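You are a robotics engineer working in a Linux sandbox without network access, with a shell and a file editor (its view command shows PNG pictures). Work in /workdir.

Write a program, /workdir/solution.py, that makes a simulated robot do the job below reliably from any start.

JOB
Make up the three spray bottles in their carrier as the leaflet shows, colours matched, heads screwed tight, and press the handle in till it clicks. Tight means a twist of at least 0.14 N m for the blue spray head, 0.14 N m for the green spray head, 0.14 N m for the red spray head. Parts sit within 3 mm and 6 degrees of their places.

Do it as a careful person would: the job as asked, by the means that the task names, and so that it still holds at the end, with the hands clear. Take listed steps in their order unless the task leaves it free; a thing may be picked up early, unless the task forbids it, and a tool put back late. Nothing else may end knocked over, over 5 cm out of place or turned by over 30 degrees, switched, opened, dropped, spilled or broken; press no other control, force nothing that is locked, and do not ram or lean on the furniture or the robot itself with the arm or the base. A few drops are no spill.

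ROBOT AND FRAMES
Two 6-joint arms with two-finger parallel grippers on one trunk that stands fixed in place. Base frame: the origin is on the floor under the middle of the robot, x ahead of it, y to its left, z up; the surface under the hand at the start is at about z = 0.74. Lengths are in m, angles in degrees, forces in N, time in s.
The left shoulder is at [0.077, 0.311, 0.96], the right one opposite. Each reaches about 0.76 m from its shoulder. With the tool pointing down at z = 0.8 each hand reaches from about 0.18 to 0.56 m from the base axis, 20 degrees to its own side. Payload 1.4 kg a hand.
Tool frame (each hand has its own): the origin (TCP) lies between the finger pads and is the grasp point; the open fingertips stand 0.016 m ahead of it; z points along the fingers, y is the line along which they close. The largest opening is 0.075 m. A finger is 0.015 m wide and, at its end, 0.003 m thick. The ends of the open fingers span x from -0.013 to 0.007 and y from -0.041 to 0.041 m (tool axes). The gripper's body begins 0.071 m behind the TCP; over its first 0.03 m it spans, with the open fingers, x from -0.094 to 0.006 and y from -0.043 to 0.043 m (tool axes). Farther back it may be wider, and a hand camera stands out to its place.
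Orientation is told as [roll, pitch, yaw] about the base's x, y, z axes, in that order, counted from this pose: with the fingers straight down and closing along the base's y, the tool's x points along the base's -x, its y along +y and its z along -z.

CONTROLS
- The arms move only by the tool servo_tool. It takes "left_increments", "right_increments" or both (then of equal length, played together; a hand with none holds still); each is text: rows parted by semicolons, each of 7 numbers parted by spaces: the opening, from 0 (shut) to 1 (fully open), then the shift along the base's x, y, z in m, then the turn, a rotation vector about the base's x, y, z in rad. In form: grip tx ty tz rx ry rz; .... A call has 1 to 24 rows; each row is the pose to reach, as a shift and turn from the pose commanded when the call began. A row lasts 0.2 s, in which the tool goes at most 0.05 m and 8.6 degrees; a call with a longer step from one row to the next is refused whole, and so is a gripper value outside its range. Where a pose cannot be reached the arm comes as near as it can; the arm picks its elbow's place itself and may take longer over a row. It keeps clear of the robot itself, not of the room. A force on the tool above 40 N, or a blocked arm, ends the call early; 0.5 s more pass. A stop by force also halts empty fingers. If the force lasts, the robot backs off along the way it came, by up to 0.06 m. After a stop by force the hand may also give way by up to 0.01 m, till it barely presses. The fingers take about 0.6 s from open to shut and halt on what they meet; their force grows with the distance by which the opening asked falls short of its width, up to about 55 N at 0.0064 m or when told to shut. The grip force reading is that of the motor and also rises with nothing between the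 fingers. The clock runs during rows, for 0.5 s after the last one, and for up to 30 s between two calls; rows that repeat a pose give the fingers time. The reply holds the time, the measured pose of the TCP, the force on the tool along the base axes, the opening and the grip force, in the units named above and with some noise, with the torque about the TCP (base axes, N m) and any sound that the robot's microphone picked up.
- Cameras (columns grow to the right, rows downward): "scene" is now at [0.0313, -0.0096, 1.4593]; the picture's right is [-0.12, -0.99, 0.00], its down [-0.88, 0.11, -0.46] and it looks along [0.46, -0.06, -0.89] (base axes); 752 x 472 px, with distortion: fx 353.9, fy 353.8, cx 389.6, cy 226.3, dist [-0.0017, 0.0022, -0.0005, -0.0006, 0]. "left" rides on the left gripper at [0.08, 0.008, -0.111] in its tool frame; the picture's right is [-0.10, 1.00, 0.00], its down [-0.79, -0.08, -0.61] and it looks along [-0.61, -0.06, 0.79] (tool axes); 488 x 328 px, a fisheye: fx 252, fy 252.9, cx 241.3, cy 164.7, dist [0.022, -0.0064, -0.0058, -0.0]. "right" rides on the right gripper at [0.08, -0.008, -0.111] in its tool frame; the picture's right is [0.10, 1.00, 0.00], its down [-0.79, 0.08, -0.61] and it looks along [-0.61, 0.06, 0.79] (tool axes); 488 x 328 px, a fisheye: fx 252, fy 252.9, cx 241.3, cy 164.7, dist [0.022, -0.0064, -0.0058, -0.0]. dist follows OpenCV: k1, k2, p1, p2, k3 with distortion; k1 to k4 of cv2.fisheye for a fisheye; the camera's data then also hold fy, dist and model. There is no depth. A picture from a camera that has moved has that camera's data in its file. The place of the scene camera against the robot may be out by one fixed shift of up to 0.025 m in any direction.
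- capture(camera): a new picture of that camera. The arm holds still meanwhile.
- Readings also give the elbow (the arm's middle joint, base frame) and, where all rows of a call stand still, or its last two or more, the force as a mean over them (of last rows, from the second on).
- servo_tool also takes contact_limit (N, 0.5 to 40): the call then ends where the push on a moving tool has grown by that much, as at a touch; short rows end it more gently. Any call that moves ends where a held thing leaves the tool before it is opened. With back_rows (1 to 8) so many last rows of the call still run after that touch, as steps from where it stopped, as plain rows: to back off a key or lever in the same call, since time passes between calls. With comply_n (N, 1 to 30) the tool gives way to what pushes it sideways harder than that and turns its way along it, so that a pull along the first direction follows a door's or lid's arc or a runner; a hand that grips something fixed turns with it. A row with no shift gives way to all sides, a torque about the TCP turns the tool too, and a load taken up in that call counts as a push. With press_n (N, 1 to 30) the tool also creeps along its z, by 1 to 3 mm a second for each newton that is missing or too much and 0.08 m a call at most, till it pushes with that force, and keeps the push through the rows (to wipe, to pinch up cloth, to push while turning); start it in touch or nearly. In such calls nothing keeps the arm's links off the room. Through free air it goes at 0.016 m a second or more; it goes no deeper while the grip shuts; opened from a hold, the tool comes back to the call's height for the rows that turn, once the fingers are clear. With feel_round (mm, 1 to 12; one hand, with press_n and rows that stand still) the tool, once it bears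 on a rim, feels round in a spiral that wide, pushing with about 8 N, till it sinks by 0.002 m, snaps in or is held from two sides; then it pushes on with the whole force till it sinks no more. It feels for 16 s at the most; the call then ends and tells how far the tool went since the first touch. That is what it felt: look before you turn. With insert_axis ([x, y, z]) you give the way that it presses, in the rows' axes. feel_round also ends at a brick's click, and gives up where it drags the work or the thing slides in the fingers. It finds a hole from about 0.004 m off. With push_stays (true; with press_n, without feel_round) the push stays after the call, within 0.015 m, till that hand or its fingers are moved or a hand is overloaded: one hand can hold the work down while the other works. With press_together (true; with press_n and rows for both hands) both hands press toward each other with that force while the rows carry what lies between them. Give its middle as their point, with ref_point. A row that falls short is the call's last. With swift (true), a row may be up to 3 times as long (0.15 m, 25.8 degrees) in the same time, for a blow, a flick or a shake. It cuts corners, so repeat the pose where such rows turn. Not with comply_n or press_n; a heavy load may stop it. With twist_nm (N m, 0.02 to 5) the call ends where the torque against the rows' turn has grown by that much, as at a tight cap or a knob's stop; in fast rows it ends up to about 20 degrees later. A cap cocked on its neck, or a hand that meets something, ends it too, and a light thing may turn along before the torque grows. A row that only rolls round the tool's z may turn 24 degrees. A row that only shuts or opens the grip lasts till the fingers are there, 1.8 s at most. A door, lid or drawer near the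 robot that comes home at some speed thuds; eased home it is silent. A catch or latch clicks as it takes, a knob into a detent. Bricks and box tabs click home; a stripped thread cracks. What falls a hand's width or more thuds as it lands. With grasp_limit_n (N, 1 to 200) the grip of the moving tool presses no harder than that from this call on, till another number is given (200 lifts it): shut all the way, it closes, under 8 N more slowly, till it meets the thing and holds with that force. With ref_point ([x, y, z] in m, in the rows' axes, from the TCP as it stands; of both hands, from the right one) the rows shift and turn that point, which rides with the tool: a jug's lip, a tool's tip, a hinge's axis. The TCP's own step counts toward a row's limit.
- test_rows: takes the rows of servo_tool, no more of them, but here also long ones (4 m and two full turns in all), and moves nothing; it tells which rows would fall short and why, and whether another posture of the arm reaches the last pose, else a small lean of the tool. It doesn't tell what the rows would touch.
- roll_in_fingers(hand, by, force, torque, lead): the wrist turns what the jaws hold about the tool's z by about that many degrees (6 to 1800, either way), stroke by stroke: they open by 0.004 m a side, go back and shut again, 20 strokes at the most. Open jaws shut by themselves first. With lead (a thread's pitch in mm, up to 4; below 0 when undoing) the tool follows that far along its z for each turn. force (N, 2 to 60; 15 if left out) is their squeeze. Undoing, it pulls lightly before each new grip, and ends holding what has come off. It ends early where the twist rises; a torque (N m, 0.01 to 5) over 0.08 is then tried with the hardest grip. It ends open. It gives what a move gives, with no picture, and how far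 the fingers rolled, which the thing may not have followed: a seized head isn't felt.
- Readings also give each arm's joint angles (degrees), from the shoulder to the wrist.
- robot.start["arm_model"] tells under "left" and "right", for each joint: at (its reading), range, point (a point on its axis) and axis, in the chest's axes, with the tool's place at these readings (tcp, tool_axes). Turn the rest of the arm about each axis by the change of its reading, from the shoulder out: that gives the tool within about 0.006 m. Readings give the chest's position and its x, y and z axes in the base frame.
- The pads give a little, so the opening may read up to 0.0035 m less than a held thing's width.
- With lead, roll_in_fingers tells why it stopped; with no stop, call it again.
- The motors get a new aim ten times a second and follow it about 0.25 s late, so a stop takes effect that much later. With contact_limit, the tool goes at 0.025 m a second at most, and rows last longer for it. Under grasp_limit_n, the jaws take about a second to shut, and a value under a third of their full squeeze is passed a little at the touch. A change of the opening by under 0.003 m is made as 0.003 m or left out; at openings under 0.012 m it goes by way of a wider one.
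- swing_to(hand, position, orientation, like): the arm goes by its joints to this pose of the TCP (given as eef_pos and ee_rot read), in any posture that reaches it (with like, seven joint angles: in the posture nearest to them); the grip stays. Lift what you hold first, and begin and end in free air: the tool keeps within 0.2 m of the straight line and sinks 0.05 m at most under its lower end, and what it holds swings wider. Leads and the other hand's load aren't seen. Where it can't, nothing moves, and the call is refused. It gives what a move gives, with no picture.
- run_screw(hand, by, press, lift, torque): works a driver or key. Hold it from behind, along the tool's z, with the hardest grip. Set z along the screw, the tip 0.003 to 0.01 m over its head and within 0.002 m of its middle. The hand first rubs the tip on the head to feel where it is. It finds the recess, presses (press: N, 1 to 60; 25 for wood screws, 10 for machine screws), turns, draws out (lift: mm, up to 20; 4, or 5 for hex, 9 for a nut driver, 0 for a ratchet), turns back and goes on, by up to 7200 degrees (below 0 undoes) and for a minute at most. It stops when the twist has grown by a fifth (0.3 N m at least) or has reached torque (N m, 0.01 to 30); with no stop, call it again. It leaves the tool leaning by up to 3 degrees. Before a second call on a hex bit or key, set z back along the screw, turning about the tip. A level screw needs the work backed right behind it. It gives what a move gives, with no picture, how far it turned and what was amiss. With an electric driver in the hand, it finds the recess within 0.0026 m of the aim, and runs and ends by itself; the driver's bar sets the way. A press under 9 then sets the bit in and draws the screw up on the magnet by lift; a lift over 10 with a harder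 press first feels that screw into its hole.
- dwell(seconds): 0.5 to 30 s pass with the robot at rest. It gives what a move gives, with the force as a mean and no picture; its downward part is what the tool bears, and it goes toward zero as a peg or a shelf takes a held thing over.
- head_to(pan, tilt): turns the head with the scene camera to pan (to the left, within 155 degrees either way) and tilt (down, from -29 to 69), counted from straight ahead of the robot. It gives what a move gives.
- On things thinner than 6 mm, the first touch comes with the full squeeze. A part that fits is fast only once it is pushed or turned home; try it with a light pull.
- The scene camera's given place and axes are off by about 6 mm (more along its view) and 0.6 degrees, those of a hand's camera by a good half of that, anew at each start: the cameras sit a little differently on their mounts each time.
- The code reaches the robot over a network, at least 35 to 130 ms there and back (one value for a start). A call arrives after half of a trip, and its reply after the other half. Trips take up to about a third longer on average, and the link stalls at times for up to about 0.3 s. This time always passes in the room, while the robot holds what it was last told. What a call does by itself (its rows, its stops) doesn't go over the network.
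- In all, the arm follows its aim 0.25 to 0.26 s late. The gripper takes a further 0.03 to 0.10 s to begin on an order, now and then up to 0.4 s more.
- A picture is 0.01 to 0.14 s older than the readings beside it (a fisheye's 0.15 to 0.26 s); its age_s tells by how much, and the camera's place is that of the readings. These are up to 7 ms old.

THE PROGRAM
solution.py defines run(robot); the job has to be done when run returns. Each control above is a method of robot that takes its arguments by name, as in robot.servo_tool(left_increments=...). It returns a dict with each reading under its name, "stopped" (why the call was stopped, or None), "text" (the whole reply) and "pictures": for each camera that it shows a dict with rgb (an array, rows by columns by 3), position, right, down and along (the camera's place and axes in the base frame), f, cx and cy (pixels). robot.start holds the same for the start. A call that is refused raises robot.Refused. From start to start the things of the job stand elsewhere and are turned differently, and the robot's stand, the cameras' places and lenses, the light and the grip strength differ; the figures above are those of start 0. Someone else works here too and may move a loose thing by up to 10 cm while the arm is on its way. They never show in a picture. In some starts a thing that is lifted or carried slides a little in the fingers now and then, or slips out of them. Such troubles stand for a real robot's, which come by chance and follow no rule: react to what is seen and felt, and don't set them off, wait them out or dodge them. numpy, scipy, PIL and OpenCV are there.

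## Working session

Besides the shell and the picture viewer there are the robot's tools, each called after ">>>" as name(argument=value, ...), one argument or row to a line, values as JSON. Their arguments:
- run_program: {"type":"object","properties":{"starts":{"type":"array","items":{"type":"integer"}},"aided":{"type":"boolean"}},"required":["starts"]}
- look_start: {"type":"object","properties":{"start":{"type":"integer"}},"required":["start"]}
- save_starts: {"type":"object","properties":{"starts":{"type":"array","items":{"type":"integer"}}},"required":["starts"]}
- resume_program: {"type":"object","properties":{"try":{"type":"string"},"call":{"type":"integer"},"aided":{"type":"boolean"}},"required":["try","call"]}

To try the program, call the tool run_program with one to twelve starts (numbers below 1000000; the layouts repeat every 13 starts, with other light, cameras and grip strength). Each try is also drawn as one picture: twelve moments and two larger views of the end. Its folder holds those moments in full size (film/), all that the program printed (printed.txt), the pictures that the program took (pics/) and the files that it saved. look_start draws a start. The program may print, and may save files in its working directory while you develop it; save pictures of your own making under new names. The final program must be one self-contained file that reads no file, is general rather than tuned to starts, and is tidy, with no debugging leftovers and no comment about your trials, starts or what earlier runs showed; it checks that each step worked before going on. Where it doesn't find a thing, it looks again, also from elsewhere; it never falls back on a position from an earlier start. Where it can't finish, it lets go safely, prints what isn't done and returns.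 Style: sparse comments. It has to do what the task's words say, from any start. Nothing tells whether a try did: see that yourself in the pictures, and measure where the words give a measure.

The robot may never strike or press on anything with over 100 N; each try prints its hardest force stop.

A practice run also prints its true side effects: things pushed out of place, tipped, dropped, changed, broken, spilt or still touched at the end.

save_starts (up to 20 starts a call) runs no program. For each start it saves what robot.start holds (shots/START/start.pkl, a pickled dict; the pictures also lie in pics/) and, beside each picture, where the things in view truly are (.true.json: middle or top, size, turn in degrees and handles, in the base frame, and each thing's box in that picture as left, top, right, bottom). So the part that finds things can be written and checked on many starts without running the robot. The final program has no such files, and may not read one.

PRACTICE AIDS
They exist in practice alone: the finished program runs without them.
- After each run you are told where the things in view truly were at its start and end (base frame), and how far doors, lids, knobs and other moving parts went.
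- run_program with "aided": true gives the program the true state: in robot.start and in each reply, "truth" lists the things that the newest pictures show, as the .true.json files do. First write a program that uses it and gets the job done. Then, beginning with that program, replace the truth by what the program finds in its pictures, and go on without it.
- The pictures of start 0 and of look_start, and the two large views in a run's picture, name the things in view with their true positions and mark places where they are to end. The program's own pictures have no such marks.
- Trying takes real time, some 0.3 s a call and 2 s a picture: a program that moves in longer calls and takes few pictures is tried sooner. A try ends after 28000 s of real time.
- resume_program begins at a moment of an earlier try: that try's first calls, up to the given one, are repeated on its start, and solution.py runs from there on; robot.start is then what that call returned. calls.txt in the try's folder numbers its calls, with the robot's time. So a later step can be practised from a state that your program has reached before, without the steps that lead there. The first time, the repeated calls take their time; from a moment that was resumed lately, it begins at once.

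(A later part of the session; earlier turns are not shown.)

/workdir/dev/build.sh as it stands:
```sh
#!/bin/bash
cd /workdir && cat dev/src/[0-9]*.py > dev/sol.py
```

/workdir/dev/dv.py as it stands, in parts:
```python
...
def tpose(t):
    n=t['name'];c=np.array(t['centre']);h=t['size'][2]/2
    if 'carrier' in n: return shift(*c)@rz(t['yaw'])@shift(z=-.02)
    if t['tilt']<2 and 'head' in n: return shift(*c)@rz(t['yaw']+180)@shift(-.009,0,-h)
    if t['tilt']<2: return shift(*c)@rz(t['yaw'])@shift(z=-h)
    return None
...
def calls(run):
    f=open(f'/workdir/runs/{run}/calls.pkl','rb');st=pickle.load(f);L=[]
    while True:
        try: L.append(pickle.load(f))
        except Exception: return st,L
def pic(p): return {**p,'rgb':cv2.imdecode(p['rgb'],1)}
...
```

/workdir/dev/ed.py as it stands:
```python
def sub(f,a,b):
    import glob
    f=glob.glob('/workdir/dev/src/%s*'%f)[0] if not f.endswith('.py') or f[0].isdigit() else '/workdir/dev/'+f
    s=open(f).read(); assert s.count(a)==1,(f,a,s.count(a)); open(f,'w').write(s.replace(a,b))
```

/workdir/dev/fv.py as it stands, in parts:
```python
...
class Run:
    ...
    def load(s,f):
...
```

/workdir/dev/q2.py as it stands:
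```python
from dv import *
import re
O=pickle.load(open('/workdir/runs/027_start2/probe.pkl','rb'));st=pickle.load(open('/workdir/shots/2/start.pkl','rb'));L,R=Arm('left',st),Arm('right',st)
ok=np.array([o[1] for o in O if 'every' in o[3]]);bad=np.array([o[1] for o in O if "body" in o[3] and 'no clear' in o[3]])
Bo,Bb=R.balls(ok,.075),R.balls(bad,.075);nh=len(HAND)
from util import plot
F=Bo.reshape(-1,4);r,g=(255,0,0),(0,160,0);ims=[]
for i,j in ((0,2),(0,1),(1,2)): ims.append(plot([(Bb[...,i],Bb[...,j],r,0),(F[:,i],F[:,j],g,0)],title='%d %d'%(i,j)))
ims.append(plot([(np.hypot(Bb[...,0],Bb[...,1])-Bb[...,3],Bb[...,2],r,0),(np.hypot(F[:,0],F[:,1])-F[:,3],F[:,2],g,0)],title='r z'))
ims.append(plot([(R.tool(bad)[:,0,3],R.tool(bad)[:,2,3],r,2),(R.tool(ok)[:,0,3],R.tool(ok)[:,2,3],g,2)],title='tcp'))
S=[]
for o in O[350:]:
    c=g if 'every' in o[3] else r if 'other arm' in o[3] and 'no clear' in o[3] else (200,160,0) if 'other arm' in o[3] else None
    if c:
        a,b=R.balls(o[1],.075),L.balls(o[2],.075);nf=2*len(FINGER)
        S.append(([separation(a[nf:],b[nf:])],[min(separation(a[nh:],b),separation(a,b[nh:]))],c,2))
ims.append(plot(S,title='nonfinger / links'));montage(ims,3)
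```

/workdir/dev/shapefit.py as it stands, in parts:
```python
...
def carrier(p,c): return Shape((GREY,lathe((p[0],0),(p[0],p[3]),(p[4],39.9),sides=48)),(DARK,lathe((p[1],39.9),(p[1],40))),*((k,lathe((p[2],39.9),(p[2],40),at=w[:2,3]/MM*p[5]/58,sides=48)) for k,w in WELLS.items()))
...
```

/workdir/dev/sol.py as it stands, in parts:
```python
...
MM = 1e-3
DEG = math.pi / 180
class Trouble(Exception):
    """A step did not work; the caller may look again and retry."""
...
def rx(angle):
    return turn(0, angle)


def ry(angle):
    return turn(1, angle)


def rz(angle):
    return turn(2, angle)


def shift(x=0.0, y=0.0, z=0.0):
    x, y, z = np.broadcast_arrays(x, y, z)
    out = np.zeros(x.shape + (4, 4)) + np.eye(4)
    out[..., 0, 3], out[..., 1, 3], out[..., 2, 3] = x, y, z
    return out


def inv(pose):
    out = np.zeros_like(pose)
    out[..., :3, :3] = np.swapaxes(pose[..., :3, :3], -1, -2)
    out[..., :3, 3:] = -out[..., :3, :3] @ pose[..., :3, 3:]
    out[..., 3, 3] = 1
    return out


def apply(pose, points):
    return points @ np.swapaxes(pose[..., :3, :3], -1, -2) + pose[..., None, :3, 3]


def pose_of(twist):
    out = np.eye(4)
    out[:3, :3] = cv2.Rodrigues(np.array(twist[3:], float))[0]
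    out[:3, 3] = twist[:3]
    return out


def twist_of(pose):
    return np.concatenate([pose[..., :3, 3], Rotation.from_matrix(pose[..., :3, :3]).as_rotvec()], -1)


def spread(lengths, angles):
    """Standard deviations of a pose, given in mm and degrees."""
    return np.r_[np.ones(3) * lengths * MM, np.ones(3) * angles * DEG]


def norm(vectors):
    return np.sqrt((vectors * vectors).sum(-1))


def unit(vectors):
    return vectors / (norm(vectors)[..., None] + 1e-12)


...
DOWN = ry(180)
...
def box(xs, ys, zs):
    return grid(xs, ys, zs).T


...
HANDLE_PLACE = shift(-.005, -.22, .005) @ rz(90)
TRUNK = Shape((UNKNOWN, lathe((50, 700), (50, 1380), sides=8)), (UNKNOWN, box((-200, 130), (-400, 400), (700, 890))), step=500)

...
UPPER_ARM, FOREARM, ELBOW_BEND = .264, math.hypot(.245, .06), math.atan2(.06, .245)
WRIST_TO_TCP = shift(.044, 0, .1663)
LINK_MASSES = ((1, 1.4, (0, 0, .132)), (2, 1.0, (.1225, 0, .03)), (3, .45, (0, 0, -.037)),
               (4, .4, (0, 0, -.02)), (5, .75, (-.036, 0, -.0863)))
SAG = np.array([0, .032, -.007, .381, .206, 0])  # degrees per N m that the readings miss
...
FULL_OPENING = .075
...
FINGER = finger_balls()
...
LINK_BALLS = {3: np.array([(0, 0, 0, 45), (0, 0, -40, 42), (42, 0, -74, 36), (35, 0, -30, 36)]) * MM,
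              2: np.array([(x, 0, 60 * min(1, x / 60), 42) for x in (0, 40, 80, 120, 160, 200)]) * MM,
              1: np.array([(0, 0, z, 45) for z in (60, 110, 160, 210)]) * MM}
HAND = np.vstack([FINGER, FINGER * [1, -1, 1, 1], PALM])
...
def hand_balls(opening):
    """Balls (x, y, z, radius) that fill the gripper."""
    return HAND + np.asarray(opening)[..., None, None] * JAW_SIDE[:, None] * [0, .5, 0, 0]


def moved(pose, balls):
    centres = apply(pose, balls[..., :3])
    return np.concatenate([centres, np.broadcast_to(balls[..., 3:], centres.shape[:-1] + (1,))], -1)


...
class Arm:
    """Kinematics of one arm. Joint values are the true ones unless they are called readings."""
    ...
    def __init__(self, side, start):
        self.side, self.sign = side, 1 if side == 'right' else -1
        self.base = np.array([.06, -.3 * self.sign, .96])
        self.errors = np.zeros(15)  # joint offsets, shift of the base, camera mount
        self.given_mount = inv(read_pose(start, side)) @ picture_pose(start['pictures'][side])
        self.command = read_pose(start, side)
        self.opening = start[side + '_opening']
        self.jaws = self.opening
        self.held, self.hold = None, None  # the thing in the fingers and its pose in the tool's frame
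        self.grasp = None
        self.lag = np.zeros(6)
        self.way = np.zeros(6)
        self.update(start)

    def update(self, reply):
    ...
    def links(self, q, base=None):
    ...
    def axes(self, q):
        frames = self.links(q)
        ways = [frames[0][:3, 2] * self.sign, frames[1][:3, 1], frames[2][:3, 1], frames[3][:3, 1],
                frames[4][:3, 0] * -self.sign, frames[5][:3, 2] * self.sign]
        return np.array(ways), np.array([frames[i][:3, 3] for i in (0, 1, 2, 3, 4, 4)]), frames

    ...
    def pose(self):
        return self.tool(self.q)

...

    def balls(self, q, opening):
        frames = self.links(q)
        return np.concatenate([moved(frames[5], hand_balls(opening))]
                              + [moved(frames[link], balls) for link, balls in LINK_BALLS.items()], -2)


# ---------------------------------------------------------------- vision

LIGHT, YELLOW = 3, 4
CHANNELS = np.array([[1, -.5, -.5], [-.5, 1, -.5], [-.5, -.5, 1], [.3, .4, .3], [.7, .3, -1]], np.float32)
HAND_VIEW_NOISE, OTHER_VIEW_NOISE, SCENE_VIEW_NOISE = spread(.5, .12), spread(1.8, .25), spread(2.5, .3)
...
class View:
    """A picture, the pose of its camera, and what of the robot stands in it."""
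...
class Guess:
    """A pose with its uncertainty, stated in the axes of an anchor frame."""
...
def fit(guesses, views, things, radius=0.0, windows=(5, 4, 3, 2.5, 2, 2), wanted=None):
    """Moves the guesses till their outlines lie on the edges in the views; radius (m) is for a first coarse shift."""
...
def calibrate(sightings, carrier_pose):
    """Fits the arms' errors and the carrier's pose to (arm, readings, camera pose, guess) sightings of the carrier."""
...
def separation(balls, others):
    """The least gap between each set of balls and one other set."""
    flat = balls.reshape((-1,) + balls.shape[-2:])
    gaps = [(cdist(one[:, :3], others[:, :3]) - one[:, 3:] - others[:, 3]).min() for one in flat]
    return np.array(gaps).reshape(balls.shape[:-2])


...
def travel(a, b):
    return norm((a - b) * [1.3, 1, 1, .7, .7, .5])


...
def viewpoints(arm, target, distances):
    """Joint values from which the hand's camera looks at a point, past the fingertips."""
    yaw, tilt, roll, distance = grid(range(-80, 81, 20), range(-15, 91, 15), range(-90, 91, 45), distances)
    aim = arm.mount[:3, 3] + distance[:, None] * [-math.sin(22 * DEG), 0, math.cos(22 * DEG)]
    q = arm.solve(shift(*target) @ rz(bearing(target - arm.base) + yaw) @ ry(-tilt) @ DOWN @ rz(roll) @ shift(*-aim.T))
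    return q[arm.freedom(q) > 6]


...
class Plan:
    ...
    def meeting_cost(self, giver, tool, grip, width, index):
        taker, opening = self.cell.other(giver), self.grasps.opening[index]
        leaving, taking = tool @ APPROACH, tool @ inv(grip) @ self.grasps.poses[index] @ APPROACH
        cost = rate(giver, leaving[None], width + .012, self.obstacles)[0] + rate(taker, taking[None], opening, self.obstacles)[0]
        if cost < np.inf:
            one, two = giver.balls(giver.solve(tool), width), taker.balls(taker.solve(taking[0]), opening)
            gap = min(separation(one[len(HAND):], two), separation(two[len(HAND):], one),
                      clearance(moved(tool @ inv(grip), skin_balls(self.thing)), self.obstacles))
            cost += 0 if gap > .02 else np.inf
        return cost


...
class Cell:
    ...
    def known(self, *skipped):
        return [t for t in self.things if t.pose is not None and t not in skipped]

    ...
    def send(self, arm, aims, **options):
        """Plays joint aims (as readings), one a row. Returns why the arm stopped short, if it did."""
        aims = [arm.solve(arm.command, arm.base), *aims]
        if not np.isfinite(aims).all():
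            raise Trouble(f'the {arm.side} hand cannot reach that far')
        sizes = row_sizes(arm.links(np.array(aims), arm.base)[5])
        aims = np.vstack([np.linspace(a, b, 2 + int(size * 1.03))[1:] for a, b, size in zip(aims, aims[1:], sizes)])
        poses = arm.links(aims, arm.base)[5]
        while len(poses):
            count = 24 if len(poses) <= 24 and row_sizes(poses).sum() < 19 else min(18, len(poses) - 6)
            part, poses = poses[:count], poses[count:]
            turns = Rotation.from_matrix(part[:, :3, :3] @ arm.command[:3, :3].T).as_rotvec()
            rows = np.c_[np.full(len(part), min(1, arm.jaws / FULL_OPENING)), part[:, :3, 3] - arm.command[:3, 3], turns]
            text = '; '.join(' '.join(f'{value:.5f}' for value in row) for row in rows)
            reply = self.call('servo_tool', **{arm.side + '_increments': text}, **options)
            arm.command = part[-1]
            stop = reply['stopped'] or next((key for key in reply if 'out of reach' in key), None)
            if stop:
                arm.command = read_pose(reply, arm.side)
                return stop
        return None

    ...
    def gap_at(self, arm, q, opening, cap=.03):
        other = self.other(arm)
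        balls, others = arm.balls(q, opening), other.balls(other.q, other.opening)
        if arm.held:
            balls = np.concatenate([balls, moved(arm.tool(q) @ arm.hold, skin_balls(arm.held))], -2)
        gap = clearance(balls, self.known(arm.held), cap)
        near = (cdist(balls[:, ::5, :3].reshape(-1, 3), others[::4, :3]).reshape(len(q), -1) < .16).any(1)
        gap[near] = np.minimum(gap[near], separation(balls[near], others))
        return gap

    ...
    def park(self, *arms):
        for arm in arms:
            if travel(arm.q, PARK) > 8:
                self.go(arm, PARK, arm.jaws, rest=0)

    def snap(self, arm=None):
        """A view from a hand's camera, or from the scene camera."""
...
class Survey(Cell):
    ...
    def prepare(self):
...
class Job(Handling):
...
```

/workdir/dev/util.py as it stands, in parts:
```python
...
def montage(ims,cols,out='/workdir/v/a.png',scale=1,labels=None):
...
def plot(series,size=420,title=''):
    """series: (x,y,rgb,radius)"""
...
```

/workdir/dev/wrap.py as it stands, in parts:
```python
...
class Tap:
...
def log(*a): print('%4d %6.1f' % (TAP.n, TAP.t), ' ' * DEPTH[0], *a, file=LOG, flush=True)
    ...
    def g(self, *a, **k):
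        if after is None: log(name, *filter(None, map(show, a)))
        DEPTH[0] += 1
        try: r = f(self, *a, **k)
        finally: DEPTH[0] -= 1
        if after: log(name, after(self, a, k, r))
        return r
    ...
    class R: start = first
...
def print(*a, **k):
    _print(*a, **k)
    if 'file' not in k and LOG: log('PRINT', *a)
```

```bash
cd /workdir/dev; python - <<'E'
exec(open('q2.py').read().split('from util import plot')[0])
nf=2*len(FINGER);Bo=Bo[:,:-4];Bb=Bb[:,:-4]
def gap(B,X,Z):
    d=np.stack([B[...,0]-X,B[...,2]-Z],-1);return (norm(np.maximum(d,0))+np.minimum(d.max(-1),0)-B[...,3])
res=[]
for X in np.arange(.12,.24,.01):
  for Z in np.arange(.82,.96,.01):
    for mf in (0,.01,.02,.03,.05):
      w=np.r_[np.full(nf,mf),np.zeros(Bo.shape[1]-nf)]
      go,gb=(gap(Bo,X,Z)+w).min(1),(gap(Bb,X,Z)+w).min(1);t=np.sort(gb)[-6]
      res.append((int((go<t).sum()),float(round(X,2)),float(round(Z,2)),mf,float(round(t,3))))
print(sorted(res)[:12],len(Bo),len(Bb))
X,Z=sorted(res)[0][1:3];g=gap(Bb,X,Z)
for i in np.argsort(-g.min(1))[:10]: print(bad[i].round(0),g[i].min().round(3),g[i].argmin(),Bb[i,g[i].argmin()].round(3))
for q in ([56,25,118,33,88,-71],[57,25,118,34,88,-71]):
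    B=R.balls(np.array(q,float),.075)[:-4];g=gap(B,X,Z);print(g.min(),g.argmin(),B[g.argmin()])
E
```

```text
[(19, 0.14, 0.88, 0, 0.024), (19, 0.15, 0.89, 0, 0.013), (21, 0.13, 0.87, 0, 0.038), (21, 0.16, 0.9, 0, 0.003), (21, 0.17, 0.91, 0, -0.008), (21, 0.18, 0.92, 0, -0.018), (21, 0.19, 0.93, 0, -0.028), (21, 0.2, 0.94, 0, -0.038), (21, 0.21, 0.95, 0, -0.048), (21, 0.22, 0.96, 0, -0.058), (22, 0.12, 0.87, 0, 0.046), (22, 0.13, 0.88, 0, 0.034)] 758 80
[ 75. -44. 144.  45. 142.  22.] 0.081 117 [ 0.074 -0.23   0.971  0.01 ]
[ 13. -27. 131.  82.  93.  63.] 0.064 49 [ 0.122 -0.269  0.946  0.002]
[ -6. -70. 153.  59. 100.  94.] 0.061 68 [ 0.177 -0.318  0.934  0.005]
[ 31. -45. 145.  66. 126.  19.] 0.056 10 [ 0.185 -0.292  0.917  0.002]
[ 28. -49. 153.  46.  86.   1.] 0.033 10 [ 0.17  -0.182  0.899  0.002]
[ 16. -22. 141.  66. 110.  16.] 0.024 2 [ 0.166 -0.283  0.882  0.002]
[ 63. -44. 155.  27. 101.  12.] 0.024 2 [ 0.155 -0.086  0.901  0.002]
[ 44. -13. 170. -26.  85. -94.] 0.021 43 [ 0.178 -0.127  0.86   0.016]
[-27. -51. 155.  53.  82. -15.] 0.018 67 [ 0.159 -0.383  0.889  0.003]
[-14.   9. 168. -37.  85.  15.] 0.017 116 [ 0.167 -0.298  0.801  0.01 ]
0.024547027611798902 43 [ 0.181 -0.019  0.863  0.017]
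0.017953760822010514 43 [ 0.174 -0.02   0.864  0.017]
```

```bash
cd /workdir/dev; python - <<'E'
from ed import sub
sub('20',"box((-200, 130), (-400, 400), (700, 890))","box((-200, 175), (-400, 400), (700, 903))")
sub('30',"""    def balls(self, q, opening):
        frames = self.links(q)
        return np.concatenate([moved(frames[5], hand_balls(opening))]
                              + [moved(frames[link], balls) for link, balls in LINK_BALLS.items()], -2)""","""    def balls(self, q, opening):
        frames = self.links(q)
        return np.concatenate([moved(frames[5], hand_balls(opening))]
                              + [moved(frames[link], balls) for link, balls in LINK_BALLS.items()], -2)


def padded(balls):
    \"\"\"An arm's balls with the room that the controller keeps round its links.\"\"\"
    rank = np.arange(balls.shape[-2])
    return balls + np.outer((rank >= len(HAND)) & (rank < len(HAND) + sum(map(len, LINK_BALLS.values()))), [0, 0, 0, .018])""")
sub('30',"""        self.way = np.zeros(6)
""","""        self.way = np.zeros(6)
        self.refused = []  # joint values at which the controller would not go on
""")
sub('60',"""        gap[near] = np.minimum(gap[near], separation(balls[near], others))
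        return gap""","""        gap[near] = np.minimum(gap[near], separation(padded(balls[near]), padded(others)))
        return np.min([gap, *((travel(q, bad) - 4) * MM for bad in arm.refused[-3:])], 0)""")
sub('60',"""        if stop:
            raise Trouble(f'the {arm.side} arm stopped on its way: {stop}')""","""        if stop:
            arm.refused.append(arm.q)
            raise Trouble(f'the {arm.side} arm stopped on its way: {stop}')""")
sub('55',"cost += 0 if gap > .02 else np.inf","cost += 0 if gap > .028 else np.inf")
E
cat > e4.py <<'E'
def run(robot):
    global TAP, LOG
    TAP = Tap(robot); LOG = open('log.txt', 'w'); job = Job(TAP); rng = np.random.default_rng(1); out = []
    job.prepare(); n0 = TAP.n; middle = job.carrier.pose[:3, 3] + [0, 0, .04]
    for arm in job.arms:
        q = viewpoints(arm, middle, (.2, .25, .3)); q = q[job.gap_at(arm, q, FULL_OPENING, cap=.06) > .03]
        pick = [0]
        for _ in range(49): pick.append(np.argmax(np.abs((q[:, None] - q[pick]) * [1, 1, 1, 1, 1, .6]).max(2).min(1)))
        todo = list(q[pick])
        while todo:
            goal = todo.pop(np.argmin(travel(np.array(todo), arm.q)))
            try: job.go(arm, goal, margins=(.03, .02))
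            except Trouble as e: log(e); continue
            v = job.snap(arm); out.append((arm.side, TAP.n, arm.readings, arm.way.copy(), v.pose))
        job.park(arm)
    pickle.dump(dict(out=out, n0=n0, errors=[a.errors for a in job.arms], things={t.name: t.pose for t in job.things}), open('cal.pkl', 'wb'))
E
./build.sh; cat sol.py wrap.py e4.py > ../solution.py
```

```text
(no output)
```

>>> run_program(
  starts=[2,5],
  aided=true,
)

```text
start 2: the program ran to its end; ended at 415 s after 261 calls; force stops 0; side effects: none; picture: runs/028_start2/film.png
truly, at the start (base frame, m): bottle carrier middle [0.394, 0.008, 0.769], turned -88.0 degrees; blue spray bottle middle [0.336, 0.415, 0.815], turned 97.0 degrees; blue neck ring middle [0.333, 0.314, 0.754], turned -27.0 degrees; dip tube middle [0.527, 0.339, 0.823], turned -90.0 degrees; green spray bottle middle [0.613, 0.348, 0.815], turned 100.0 degrees; green neck ring middle [0.346, 0.241, 0.754], turned 35.0 degrees; dip tube middle [0.528, 0.279, 0.822], turned -90.0 degrees; red spray bottle middle [0.439, 0.161, 0.815], turned -44.0 degrees; red neck ring middle [0.466, 0.429, 0.752], turned -109.0 degrees; dip tube middle [0.528, 0.219, 0.822], turned -90.0 degrees; blue spray head middle [0.416, -0.274, 0.768], turned 86.0 degrees; green spray head middle [0.37, -0.152, 0.791], turned 0.0 degrees; red spray head middle [0.353, -0.373, 0.761], turned -45.0 degrees; carrying handle middle [0.526, -0.191, 0.864], turned -90.0 degrees; drying rack middle [0.381, -0.227, 0.759], turned -90.0 degrees; brown carton right bottom flap middle [0.334, 0.72, 0.744], turned to -0.0 degrees (shut 90.0, open 0.0)
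truly, at the end (base frame, m): bottle carrier middle [0.394, 0.008, 0.769], turned -88.0 degrees; blue spray bottle middle [0.336, 0.415, 0.815], turned 97.0 degrees; blue neck ring middle [0.333, 0.314, 0.754], turned -27.0 degrees; dip tube middle [0.527, 0.339, 0.823], turned -90.0 degrees; green spray bottle middle [0.613, 0.348, 0.815], turned 100.0 degrees; green neck ring middle [0.346, 0.241, 0.754], turned 35.0 degrees; dip tube middle [0.528, 0.279, 0.822], turned -90.0 degrees; red spray bottle middle [0.439, 0.161, 0.815], turned -44.0 degrees; red neck ring middle [0.466, 0.429, 0.752], turned -109.0 degrees; dip tube middle [0.528, 0.219, 0.822], turned -90.0 degrees; blue spray head middle [0.416, -0.274, 0.768], turned 86.0 degrees; green spray head middle [0.37, -0.152, 0.791], turned 0.0 degrees; red spray head middle [0.353, -0.373, 0.761], turned -45.0 degrees; carrying handle middle [0.526, -0.191, 0.864], turned -90.0 degrees; brown carton right bottom flap middle [0.334, 0.72, 0.744], turned to -0.0 degrees (shut 90.0, open 0.0); brown carton back bottom flap middle [0.33, 0.755, 0.751], turned to 0.0 degrees (shut 90.0, open 0.0)
truly, parts that move: brown carton right bottom flap turns from 90 (shut) to 0 (open) degrees: -0 at the start, -0 to -0 on the way, -0 at the end; brown carton back bottom flap turns from 90 (shut) to 0 (open) degrees: 0 at the start, 0 to 0 on the way, 0 at the end

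start 5: the program ran to its end; ended at 414 s after 260 calls; force stops 0; side effects: none; picture: runs/028_start5/film.png
truly, at the start (base frame, m): bottle carrier middle [0.423, -0.111, 0.769], turned -90.0 degrees; blue spray bottle middle [0.621, 0.206, 0.815], turned 19.0 degrees; blue neck ring middle [0.288, 0.262, 0.754], turned -115.0 degrees; dip tube middle [0.534, 0.198, 0.822], turned -90.0 degrees; green spray bottle middle [0.313, 0.115, 0.815], turned -155.0 degrees; green neck ring middle [0.301, 0.044, 0.754], turned -169.0 degrees; dip tube middle [0.534, 0.138, 0.822], turned -90.0 degrees; red spray bottle middle [0.439, 0.098, 0.815], turned -21.0 degrees; red neck ring middle [0.281, -0.047, 0.754], turned -164.0 degrees; dip tube middle [0.534, 0.078, 0.822], turned -90.0 degrees; blue spray head middle [0.482, -0.451, 0.763], turned 28.0 degrees; green spray head middle [0.429, -0.278, 0.768], turned 64.0 degrees; red spray head middle [0.354, -0.38, 0.771], turned -132.0 degrees; carrying handle middle [0.526, -0.331, 0.864], turned -90.0 degrees; brown carton right bottom flap middle [0.334, 0.57, 0.744], turned to -0.0 degrees (shut 90.0, open 0.0); brown carton back bottom flap middle [0.33, 0.605, 0.751], turned to 0.0 degrees (shut 90.0, open 0.0)
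truly, at the end (base frame, m): bottle carrier middle [0.456, -0.119, 0.769], turned -90.0 degrees; blue spray bottle middle [0.621, 0.206, 0.815], turned 19.0 degrees; blue neck ring middle [0.288, 0.262, 0.754], turned -115.0 degrees; dip tube middle [0.534, 0.198, 0.822], turned -90.0 degrees; green spray bottle middle [0.313, 0.115, 0.815], turned -155.0 degrees; green neck ring middle [0.301, 0.044, 0.754], turned -169.0 degrees; dip tube middle [0.534, 0.138, 0.822], turned -90.0 degrees; red spray bottle middle [0.439, 0.098, 0.815], turned -21.0 degrees; red neck ring middle [0.281, -0.047, 0.754], turned -164.0 degrees; dip tube middle [0.534, 0.078, 0.822], turned -90.0 degrees; blue spray head middle [0.482, -0.451, 0.763], turned 28.0 degrees; green spray head middle [0.429, -0.278, 0.768], turned 64.0 degrees; red spray head middle [0.354, -0.38, 0.771], turned -132.0 degrees; carrying handle middle [0.526, -0.331, 0.864], turned -90.0 degrees; brown carton right bottom flap middle [0.334, 0.57, 0.744], turned to -0.0 degrees (shut 90.0, open 0.0); brown carton back bottom flap middle [0.33, 0.605, 0.751], turned to 0.0 degrees (shut 90.0, open 0.0)
truly, parts that move: brown carton right bottom flap turns from 90 (shut) to 0 (open) degrees: -0 at the start, -0 to -0 on the way, -0 at the end; brown carton back bottom flap turns from 90 (shut) to 0 (open) degrees: 0 at the start, 0 to 0 on the way, 0 at the end
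```

```bash
cd /workdir/dev; cat > q3.py <<'E'
from dv import *
import glob
for run in sys.argv[1:]:
    st,L=calls(run);last={}
    for n,(name,k,r) in enumerate(L):
        for t in r.get('truth') or []:
            if 'tube' in t['name']: continue
            c=np.array(t['centre']);p=last.get(t['name'])
            if p is not None and norm(c-p[0])>.008:
                print(run,t['name'],'calls',p[1],n+1,p[0],c,'yaw',p[2],t['yaw'])
                for m in range(p[1]-1,n+1):
                    rr=L[m][2]
                    if 't' in rr and n-p[1]<8: print('   ',m+1,L[m][0],rr['t'],np.array(rr['left_eef_pos'])-p[0],np.array(rr['right_eef_pos'])-p[0],rr['left_opening'],rr['right_opening'])
            last[t['name']]=(c,n+1,t['yaw'])
E
python q3.py 028_start5
cat > q4.py <<'E'
from dv import *
run=sys.argv[1];st,L=calls(run);D=pickle.load(open(f'/workdir/runs/{run}/cal.pkl','rb'))
class R: start=st
j=Job(R);by={t.name:t for t in j.things}
for n,p in D['things'].items(): by[n].pose=p
for a,e in zip(j.arms,D['errors']): a.errors=e
C0=j.carrier.pose;T0=tpose([t for t in L[D['n0']-1][2]['truth'] if 'carrier' in t['name']][0]);print('carrier err',twist_of(inv(T0)@C0))
S=[]
for side,n,rd,way,pose in D['out']:
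    a=j.arms[side=='right'];a.readings=rd;r=L[n-1][2];v=View(pic(r['pictures'][side]),pose,spread(.01,.001),a.balls(a.q,.075))
    T=tpose([t for t in r['truth'] if 'carrier' in t['name']][0]);C=shift(*(T-T0)[:3,3])@C0
    g=fit([Guess(j.carrier,C,spread(30,5),C)],[v],j.known(),.012,(9,7,5,4,3,2,2,2))[0]
    S.append((side,rd,way,inv(pose)@g.pose,g.covariance,g.score,C))
    d=twist_of(g.pose@inv(C));print(side[0],rd.round(0),'%.2f'%g.score,((g.pose-C)[:3,3]*1e3).round(1),(d[3:]/DEG).round(1),(np.sqrt(np.diag(g.covariance))/spread(1,1)).round(1)) if n%7==0 else 0
pickle.dump((S,D['errors']),open(f'sight_{run}.pkl','wb'))
E
export OMP_NUM_THREADS=1; python q4.py 028_start2; python q4.py 028_start5
```

```text
carrier err [-0.001 -0.005 -0.    -0.     0.    -0.005]
l [ 55.   2. 120.  30. 106. -14.] 0.95 [ 0.7 -0.7  0.4] [-0.1  0.1  0.1] [0.2 0.2 0.3 0.1 0.1 0.1]
l [ 26.  10. 109.  41.  66. -51.] 0.93 [-0.8 -1.8 -1.4] [-0.1  0.  -0.2] [0.3 0.1 0.3 0.1 0.1 0.1]
l [40. 29. 95. 42. 99. 84.] 0.89 [ 0.5  1.  -0.1] [-0.1  0.1  0.3] [0.1 0.1 0.1 0.1 0.1 0.1]
l [ 48.  63.  37.  82. 105.  19.] 0.89 [0.  1.5 0.2] [0.  0.4 0. ] [0.1 0.1 0.1 0.1 0.1 0.1]
l [  55.   41.   68.   75.  104. -109.] 0.85 [-0.1  0.1  0.3] [-0.1  0.1 -0.1] [0.1 0.1 0.2 0.1 0.1 0.1]
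l [ 25. -10. 144.   5.  65. -26.] 0.81 [ 1.7 -2.5 -1.1] [-0.1  0.1  0.3] [0.4 0.2 0.2 0.1 0.1 0.2]
l [ 63.  27.  85.  60. 120.  37.] 0.94 [ 1.1 -1.4  0.5] [-0.2  0.2 -0.1] [0.1 0.3 0.3 0.1 0.1 0.1]
r [ 15.  13. 116.  31.  49. -17.] 0.90 [ 0.   0.8 -2.9] [-0.2  0.3 -0.1] [0.4 0.2 0.2 0.1 0.1 0.1]
r [ 38.  28.  98.  41.  94. 102.] 0.90 [ 0.1 -0.3 -0.6] [ 0.1  0.  -0.1] [0.1 0.1 0.1 0.1 0.1 0.1]
r [25. 40. 74. 61. 61. 11.] 0.87 [-0.4 -0.3 -1.5] [ 0.2 -0.  -0.1] [0.1 0.1 0.2 0.1 0.1 0.1]
r [35. 30. 84. 54. 83. 60.] 0.90 [ 0.  -0.3 -0. ] [ 0.2  0.1 -0. ] [0.1 0.1 0.2 0.1 0.1 0.1]
r [ 32.   6. 135.   1.  69. -25.] 0.88 [ 0.3 -0.1 -0.4] [-0.   0.2 -0.3] [0.2 0.2 0.1 0.1 0.1 0.1]
r [ 61.  25. 101.  38. 115. -38.] 0.88 [-0.4  0.9  2. ] [ 0.4 -0.  -0. ] [0.1 0.1 0.2 0.1 0.1 0.1]
r [ 29.  51.  63.  75.  76. 108.] 0.84 [-0.7 -1.5 -1. ] [ 0.  -0.1  0.1] [0.1 0.1 0.1 0.1 0.1 0.1]
r [ 33.  43.  72.  66.  60. -92.] 0.79 [-1.7  0.7 -0.3] [0.  0.  0.5] [0.1 0.1 0.1 0.1 0.1 0.1]
carrier err [ 0.002  0.016 -0.     0.    -0.    -0.008]
l [ 54.  25.  90.  39. 104.  69.] 0.86 [ 0.5 -0.7  0.4] [ 0.  -0.1 -0.1] [0.1 0.3 0.3 0.1 0.1 0.1]
l [35. 47. 64. 51. 67. 42.] 0.78 [ 0.9 -0.9 -1.8] [-0.4 -0.4 -0. ] [0.2 0.2 0.2 0.1 0.1 0.1]
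l [ 51.   9. 132.  -4.  93. -87.] 0.76 [ 0.7 -4.1 -2. ] [-0.3 -0.2  0.1] [0.4 0.2 0.3 0.1 0.1 0.1]
l [ 61.  38.  70.  55. 115.  50.] 0.83 [ 3.6 -1.5  0.1] [-0.3  0.2 -0.1] [0.1 0.4 0.3 0.1 0.2 0.2]
l [ 54.  51.  62.  56. 118. 109.] 0.84 [1.5 0.8 0.7] [-0.   0.1  0.1] [0.1 0.2 0.1 0.1 0.1 0.1]
l [  46.   41.   60.   68.   85. -111.] 0.78 [ 1.   0.1 -0.5] [-0.3  0.  -0.1] [0.2 0.1 0.3 0.2 0.2 0.1]
l [ 59.  25.  94.  37. 106. -62.] 0.81 [ 2.9 -0.9  0.2] [-0.6 -0.2  0.2] [0.2 0.2 0.3 0.1 0.2 0.1]
r [-14.  12. 137.  17.  32. -28.] 0.71 [-0.4  1.3 -0.8] [-0.6  0.3  0.2] [0.7 0.7 0.4 0.2 0.1 0.4]
r [ 35.  14.  98.  57.  98. -19.] 0.86 [ 2.2  0.7 -0.3] [ 0.1 -0.2  0.3] [0.1 0.2 0.3 0.2 0.2 0.1]
r [ 25. -10. 132.  29.  90.  88.] 0.83 [ 2.3  0.8 -0.5] [ 0.  -0.4  0.1] [0.1 0.3 0.3 0.2 0.2 0.1]
r [ 29.   6. 141. -12.  93.   1.] 0.78 [ 1.4 -0.8  0.3] [ 0.3 -0.3  0. ] [0.1 0.2 0.2 0.1 0.1 0.1]
r [ 30.  33.  68.  80.  91. -62.] 0.87 [ 1.2 -0.6  0.1] [-0.2 -0.   0.3] [0.1 0.1 0.3 0.2 0.2 0.1]
r [ 47.  46.  65.  76. 121.  12.] 0.82 [0.6 0.2 0.1] [-0.  -0.   0.5] [0.1 0.2 0.2 0.1 0.1 0.1]
r [ 52.  19. 136. -10. 143.  46.] 0.35 [-0.5 -0.4  1.5] [-0.1  0.2 -1.5] [0.2 0.5 0.3 0.1 0.1 0.9]
r [  9. -17. 149.  10.  66. -29.] 0.77 [ 3.5  1.6 -2.2] [-0.1  0.4  0.2] [0.4 0.4 0.3 0.1 0.1 0.2]Traceback (most recent call last):
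  File "/workdir/dev/q3.py", line 14, in <module>
    last[t['name']]=(c,n+1,t['yaw'])
                           ~^^^^^^^
KeyError: 'yaw'
```

```bash
cd /workdir/dev; sed -i "s/if 'tube' in t\['name'\]: continue/if 'tube' in t['name'] or 'yaw' not in t: continue/" q3.py; python q3.py 028_start5
cat > q5.py <<'E'
from dv import *
from scipy.optimize import least_squares
import sol
st=pickle.load(open('/workdir/shots/2/start.pkl','rb'))
def torques(a,q):
    ways, places, frames = a.axes(q);torque = np.zeros(6)
    for link, mass, centre in LINK_MASSES:
        lever = apply(frames[link], np.array(centre)) - places
        torque += 9.81 * mass * (lever[:, 0] * ways[:, 1] - lever[:, 1] * ways[:, 0]) * (np.arange(6) <= link)
    return torque
def load(run):
    S,E=pickle.load(open(f'sight_{run}.pkl','rb'));st,_=pickle.load(open(f'/workdir/runs/{run}/calls.pkl','rb')),0;out=[]
    for side,e in zip(('left','right'),E):
        a=Arm(side,st);a.errors=e;s=[x for x in S if x[0]==side and x[5]>.65]
        rd=np.array([x[1] for x in s]);out.append(dict(a=a,e=e.copy(),rd=rd,way=np.array([x[2] for x in s]),seen=np.array([x[3] for x in s]),C=np.array([x[6] for x in s]),tq=np.array([torques(a,q) for q in rd]),
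            W=np.array([np.linalg.cholesky(np.linalg.inv(x[4]+np.diag(spread(.2,.05)**2))).T for x in s])))
    return out
TERMS={'sag':lambda d:d['tq'],'sign':lambda d:np.tanh(d['tq']/.08),'way':lambda d:d['way'],'gain':lambda d:(d['rd']-d['rd'].mean(0))/57,'sin':lambda d:np.sin(d['rd']*DEG),'cos':lambda d:np.cos(d['rd']*DEG),'s2':lambda d:np.sin(2*d['rd']*DEG),'c2':lambda d:np.cos(2*d['rd']*DEG)}
def frames(a,q,base,geo):
    q=q.T
    steps=(shift(*base) @ rz(a.sign * q[0]),shift(.02) @ ry(q[1]), shift(z=UPPER_ARM) @ ry(q[2] - 90), shift(.245, 0, .06) @ ry(q[3] - 90),shift(z=-.074) @ rx(-a.sign * (q[4] - 90)), rz(-a.sign * q[5]) @ DOWN @ WRIST_TO_TCP)
    F=np.eye(4)
    for i,s in enumerate(steps):
        F=F@s
        if geo is not None and i<5: F=F@pose_of(geo[6*i:6*i+6]*spread(2,.5))
    return F
def solve(d,names,geo=False):
    a=d['a'];X=[TERMS[n](d) for n in names];n0=15+3
    def res(x,raw=False):
        e=d['e']+x[:15]*Arm.ERRORS;q=d['rd']+e[:6]+SAG*d['tq']
        for i,f in enumerate(X): q=q+f*x[n0+6*i:n0+6*i+6]
        T=frames(a,q,a.base+e[6:9],x[-30:] if geo else None)@a.given_mount@pose_of(e[9:])@d['seen']
        m=twist_of(inv(T)@d['C']@pose_of(np.r_[0,0,0,x[15:18]*.3*DEG]))
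        return m if raw else np.r_[np.einsum('nij,nj->ni',d['W'],m).ravel(),x]
    r=least_squares(res,np.zeros(n0+6*len(X)+30*geo),loss='soft_l1',f_scale=2,max_nfev=12);m=res(r.x,True)
    return r.cost,np.sqrt((m**2).mean(0))/spread(1,1),r.x
if __name__=='__main__':
  np.set_printoptions(precision=2)
  D=load('028_start2')+load('028_start5')
  for names,geo in [((),0),((),1)]+[((n,),0) for n in ('sag','sign','way','gain')]+[(('sin','cos'),0),(('s2','c2'),0)]:
    print(names,geo)
    for d in D:
        c,rms,x=solve(d,names,geo);print('   %.0f'%c,rms,x[18:18+6*len(names)])
E
OMP_NUM_THREADS=1 python q5.py
```

```text
028_start5 bottle carrier calls 80 81 [ 0.423 -0.111  0.769] [ 0.451 -0.117  0.769] yaw -90.0 -90.0
    81 servo_tool 145.7 [0.002 0.032 0.083] [-0.226 -0.378  0.273] 0.075 0.075
() 0
   375 [1.07 0.7  0.58 0.1  0.12 0.12] []
   389 [0.66 0.65 0.47 0.12 0.14 0.15] []
   645 [1.28 1.65 0.61 0.14 0.17 0.14] []
   467 [0.95 0.99 0.71 0.19 0.19 0.17] []
() 1
   308 [0.78 0.65 0.46 0.1  0.11 0.12] []
   349 [0.57 0.55 0.45 0.12 0.14 0.15] []
   591 [1.06 1.51 0.54 0.13 0.16 0.13] []
   376 [0.89 0.67 0.6  0.19 0.18 0.17] []
('sag',) 0
   365 [1.02 0.7  0.53 0.1  0.12 0.12] [-0.   -0.01  0.05 -0.02 -0.26  0.73]
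   376 [0.68 0.63 0.49 0.11 0.14 0.14] [-0.    0.01  0.01 -0.07  0.32  2.65]
   638 [1.27 1.65 0.62 0.13 0.17 0.14] [ 0.    0.01 -0.05 -0.15  0.15  0.35]
   458 [0.93 0.95 0.77 0.19 0.2  0.16] [ 0.    0.    0.06 -0.01  0.25  0.45]
('sign',) 0
   355 [1.04 0.68 0.55 0.1  0.12 0.12] [ 0.   -0.08 -0.13  0.08 -0.    0.11]
   374 [0.68 0.61 0.47 0.11 0.14 0.14] [0.   0.28 0.09 0.01 0.08 0.26]
   642 [1.28 1.64 0.61 0.14 0.16 0.14] [-0.    0.35  0.12 -0.15  0.05  0.04]
   443 [0.9  0.97 0.71 0.19 0.17 0.16] [ 0.    0.48 -0.31  0.07  0.11  0.06]
('way',) 0
   239 [0.91 0.61 0.57 0.08 0.12 0.06] [-0.1  -0.03 -0.01 -0.01 -0.03 -0.02]
   210 [0.41 0.57 0.39 0.11 0.12 0.08] [-0.11 -0.04 -0.    0.02 -0.02 -0.04]
   366 [1.03 1.35 0.74 0.15 0.15 0.09] [-0.13 -0.03  0.02  0.03 -0.02  0.01]
   295 [0.83 0.9  0.7  0.19 0.18 0.12] [-0.12 -0.03  0.01  0.02 -0.01 -0.02]
('gain',) 0
   364 [0.99 0.68 0.51 0.1  0.12 0.12] [ 0.05 -0.05  0.15  0.16  0.21 -0.03]
   343 [0.62 0.62 0.46 0.1  0.14 0.12] [-0.31  0.01  0.24  0.33 -0.14 -0.05]
   620 [1.17 1.61 0.57 0.13 0.15 0.13] [-0.13  0.25  0.5   0.53  0.07  0.03]
   452 [0.95 0.89 0.67 0.2  0.19 0.17] [-0.08 -0.08  0.28  0.31  0.08 -0.  ]
('sin', 'cos') 0
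   348 [0.96 0.67 0.5  0.09 0.12 0.12] [ 0.57  0.08 -0.19  0.36  0.44 -0.03  0.68  0.22 -0.17  0.14 -0.19 -0.04]
   326 [0.63 0.61 0.43 0.1  0.14 0.11] [-0.16  0.1   0.13  0.19  0.41 -0.09  0.25  0.04 -0.33 -0.32  0.17 -0.09]
   607 [1.16 1.59 0.54 0.13 0.16 0.12] [ 0.47  0.44 -0.05  0.5  -0.38  0.06  0.62  0.12 -0.5  -0.21 -0.02  0.04]
   419 [0.92 0.85 0.61 0.18 0.2  0.17] [-0.09  0.09 -0.04  0.39 -0.3  -0.01  0.03  0.42 -0.34  0.05 -0.07 -0.04]
('s2', 'c2') 0
   346 [0.99 0.68 0.52 0.08 0.12 0.12] [ 0.27  0.    0.01  0.16 -0.04 -0.    0.09  0.12  0.09 -0.05 -0.16 -0.02]
   337 [0.64 0.62 0.45 0.1  0.14 0.13] [ 0.01 -0.01 -0.11 -0.02  0.17 -0.03  0.2   0.02 -0.03 -0.17 -0.11 -0.04]
   613 [1.2  1.61 0.54 0.13 0.17 0.12] [ 0.29  0.1  -0.2   0.1  -0.    0.02  0.06 -0.09 -0.02 -0.21  0.1   0.02]
   425 [0.94 0.91 0.66 0.17 0.2  0.17] [-0.06 -0.   -0.04  0.12  0.04 -0.    0.07  0.17  0.04 -0.06  0.09 -0.02]
```

```bash
cd /workdir/dev; cat > q6.py <<'E'
import q5
from q5 import *
from util import plot
np.set_printoptions(precision=2)
D=load('028_start2')+load('028_start5');ims=[]
for d in D:
    d['rd']=d['rd']-d['way']*[.115,.03,0,0,0,0]
    c,rms,x=solve(d,());a=d['a'];e=d['e']+x[:15]*Arm.ERRORS;q=d['rd']+e[:6]+SAG*d['tq']
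    cam=frames(a,q,a.base+e[6:9],None)@a.given_mount@pose_of(e[9:]);m=((cam@d['seen']-d['C'])[:,:3,3])*1e3
    ray=unit(d['C'][:,:3,3]-cam[:,:3,3]);dep=(m*ray).sum(1);side=unit(np.cross(ray,[0,0,1.]));up=np.cross(side,ray)
    print('%.0f'%c,'depth %.2f %.2f side %.2f up %.2f'%(dep.mean(),dep.std(),(m*side).sum(1).std(),(m*up).sum(1).std()),'de',(x[:15]*Arm.ERRORS)/np.r_[np.ones(6),np.full(6,MM),np.full(3,DEG)])
    el=np.arcsin(-ray[:,2])/DEG
    ims+=[plot([(el,dep,(255,0,0),2),(el,(m*up).sum(1),(0,150,0),2),(el,(m*side).sum(1),(0,0,255),2)],320,'elev: depth up side')]
    ims+=[plot([(norm(d['seen'][:,:3,3]),dep,(255,0,0),2)],320,'dist: depth')]
montage(ims,4)
E
OMP_NUM_THREADS=1 python q6.py
```

```text
258 depth 0.37 1.00 side 0.46 up 0.40 de [ 0.11 -0.12 -0.11  0.22 -0.42  0.28  2.35  1.85 -2.2   0.06  0.58 -0.87 -0.02  0.05  0.04]
230 depth 0.18 0.61 side 0.41 up 0.36 de [ 0.05  0.09 -0.17  0.25 -0.78  0.32  3.7  -2.69 -0.95 -0.09  0.55 -0.79 -0.03 -0.08 -0.05]
375 depth 0.46 1.49 side 0.50 up 0.93 de [ 1.07  0.35 -0.26 -0.01 -0.51  0.6   9.47 10.26  1.06 -0.04  0.83 -1.2   0.08 -0.   -0.01]
298 depth 0.50 1.14 side 0.49 up 0.45 de [-0.07  0.34 -0.43  0.29 -0.22  0.05 -0.71 -0.56 -0.61 -0.16  1.3  -1.21  0.07  0.03  0.03]
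```

View /workdir/v/a.png

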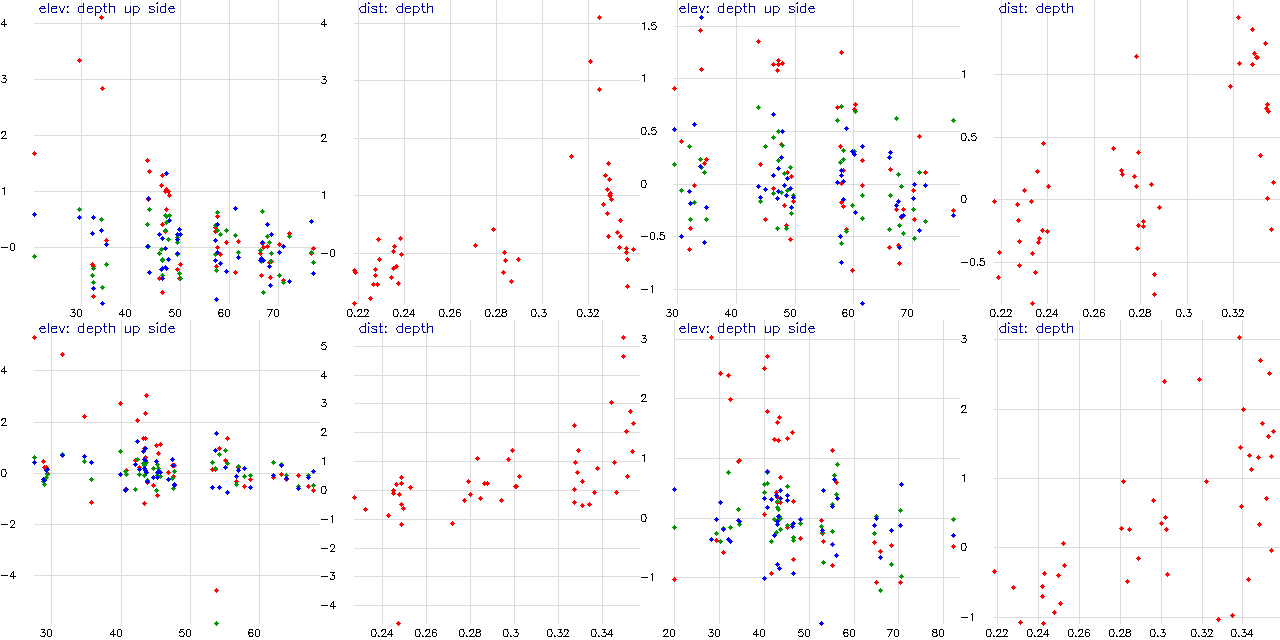

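```bash
cd /workdir/dev; cat > q7.py <<'E'
from dv import *
import sol
np.set_printoptions(precision=2)
U=np.r_[np.ones(6),np.full(6,MM),np.full(3,DEG)]
for run in ('028_start2','028_start5'):
    S,E=pickle.load(open(f'sight_{run}.pkl','rb'));st=pickle.load(open(f'/workdir/runs/{run}/calls.pkl','rb'));A={s:Arm(s,st) for s in('left','right')}
    C0=S[0][6];print(run)
    for e in E: print('  run ',e/U)
    def sight(sub,play=1,floor=(0,0)):
        out=[]
        for side,rd,way,seen,cov,score,C in sub:
            if score<.65 or norm((C-S[-1][6])[:3,3])>.001: continue
            class G: pose=seen;covariance=cov+np.diag(spread(*floor)**2)
            out.append((A[side],rd-play*way*[.115,.03,0,0,0,0],np.eye(4),G))
        return out
    for play,floor in((0,(0,0)),(1,(.5,.12))):
        m,P=calibrate(sight(S,play,floor),S[-1][6]);print('  play',play,floor,np.median(m))
        for a in A.values(): print('      ',a.errors/U)
E
OMP_NUM_THREADS=1 python q7.py
```

```text
028_start2
  run  [-0.3   0.04  0.2   1.6  -0.26 -2.05  1.76  0.14  0.73 -3.4   1.69 -5.21 -0.18 -0.08  0.02]
  run  [ -0.27   0.11  -0.06  -1.91  -0.14   1.89 -14.73  -2.02   2.04  -0.01  -4.83  -0.99  -0.04   0.07   0.08]
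  play 0 (0, 0) 11.93783346920818
       [-0.6  -0.24  0.28  1.78 -0.53 -2.09  5.58 -0.34 -0.67 -4.72  1.93 -5.08 -0.08  0.15  0.22]
       [-0.59  0.01  0.12 -1.8  -0.78  1.39 -9.35 -0.49  2.48  1.23 -5.22 -1.11 -0.05 -0.14 -0.11]
  play 1 (0.5, 0.12) 2.667272169989769
       [-0.44  0.05  0.07  1.71 -0.35 -2.12  5.8   0.35 -0.58 -3.83  2.17 -6.02 -0.21  0.    0.1 ]
       [ -0.43   0.18  -0.27  -1.73  -0.38   1.61 -10.34  -1.12   1.1    0.5   -4.5   -1.5   -0.03  -0.01   0.  ]
028_start5
  run  [-0.49  0.11 -0.41 -1.97 -0.65 -1.02  4.03 -2.31  0.4  -0.15  0.26 -5.76 -0.26  0.06  0.06]
  run  [-0.49 -0.26  0.18 -1.26 -1.14  0.62 11.09 -4.08  1.35  3.43 -3.56 -2.42  0.43 -0.16 -0.18]
  play 0 (0, 0) 12.218126778033856
       [-0.79  0.07 -0.25 -2.   -1.12 -1.12 -1.08 -0.52  1.98 -1.45 -0.27 -5.27 -0.19  0.2   0.2 ]
       [-0.8  -0.18 -0.08 -0.97 -1.41  0.41  5.52 -1.29  0.12  3.2  -3.1  -3.59  0.41 -0.13 -0.15]
  play 1 (0.5, 0.12) 2.628079617920281
       [-0.64  0.66 -0.51 -2.22 -0.68 -1.09 -1.42 -0.34  3.77 -0.39  0.76 -6.88 -0.2   0.    0.02]
       [-0.65  0.02 -0.28 -0.99 -1.26  0.49  5.26 -1.78  0.23  3.51 -2.48 -3.62  0.47 -0.16 -0.17]
```

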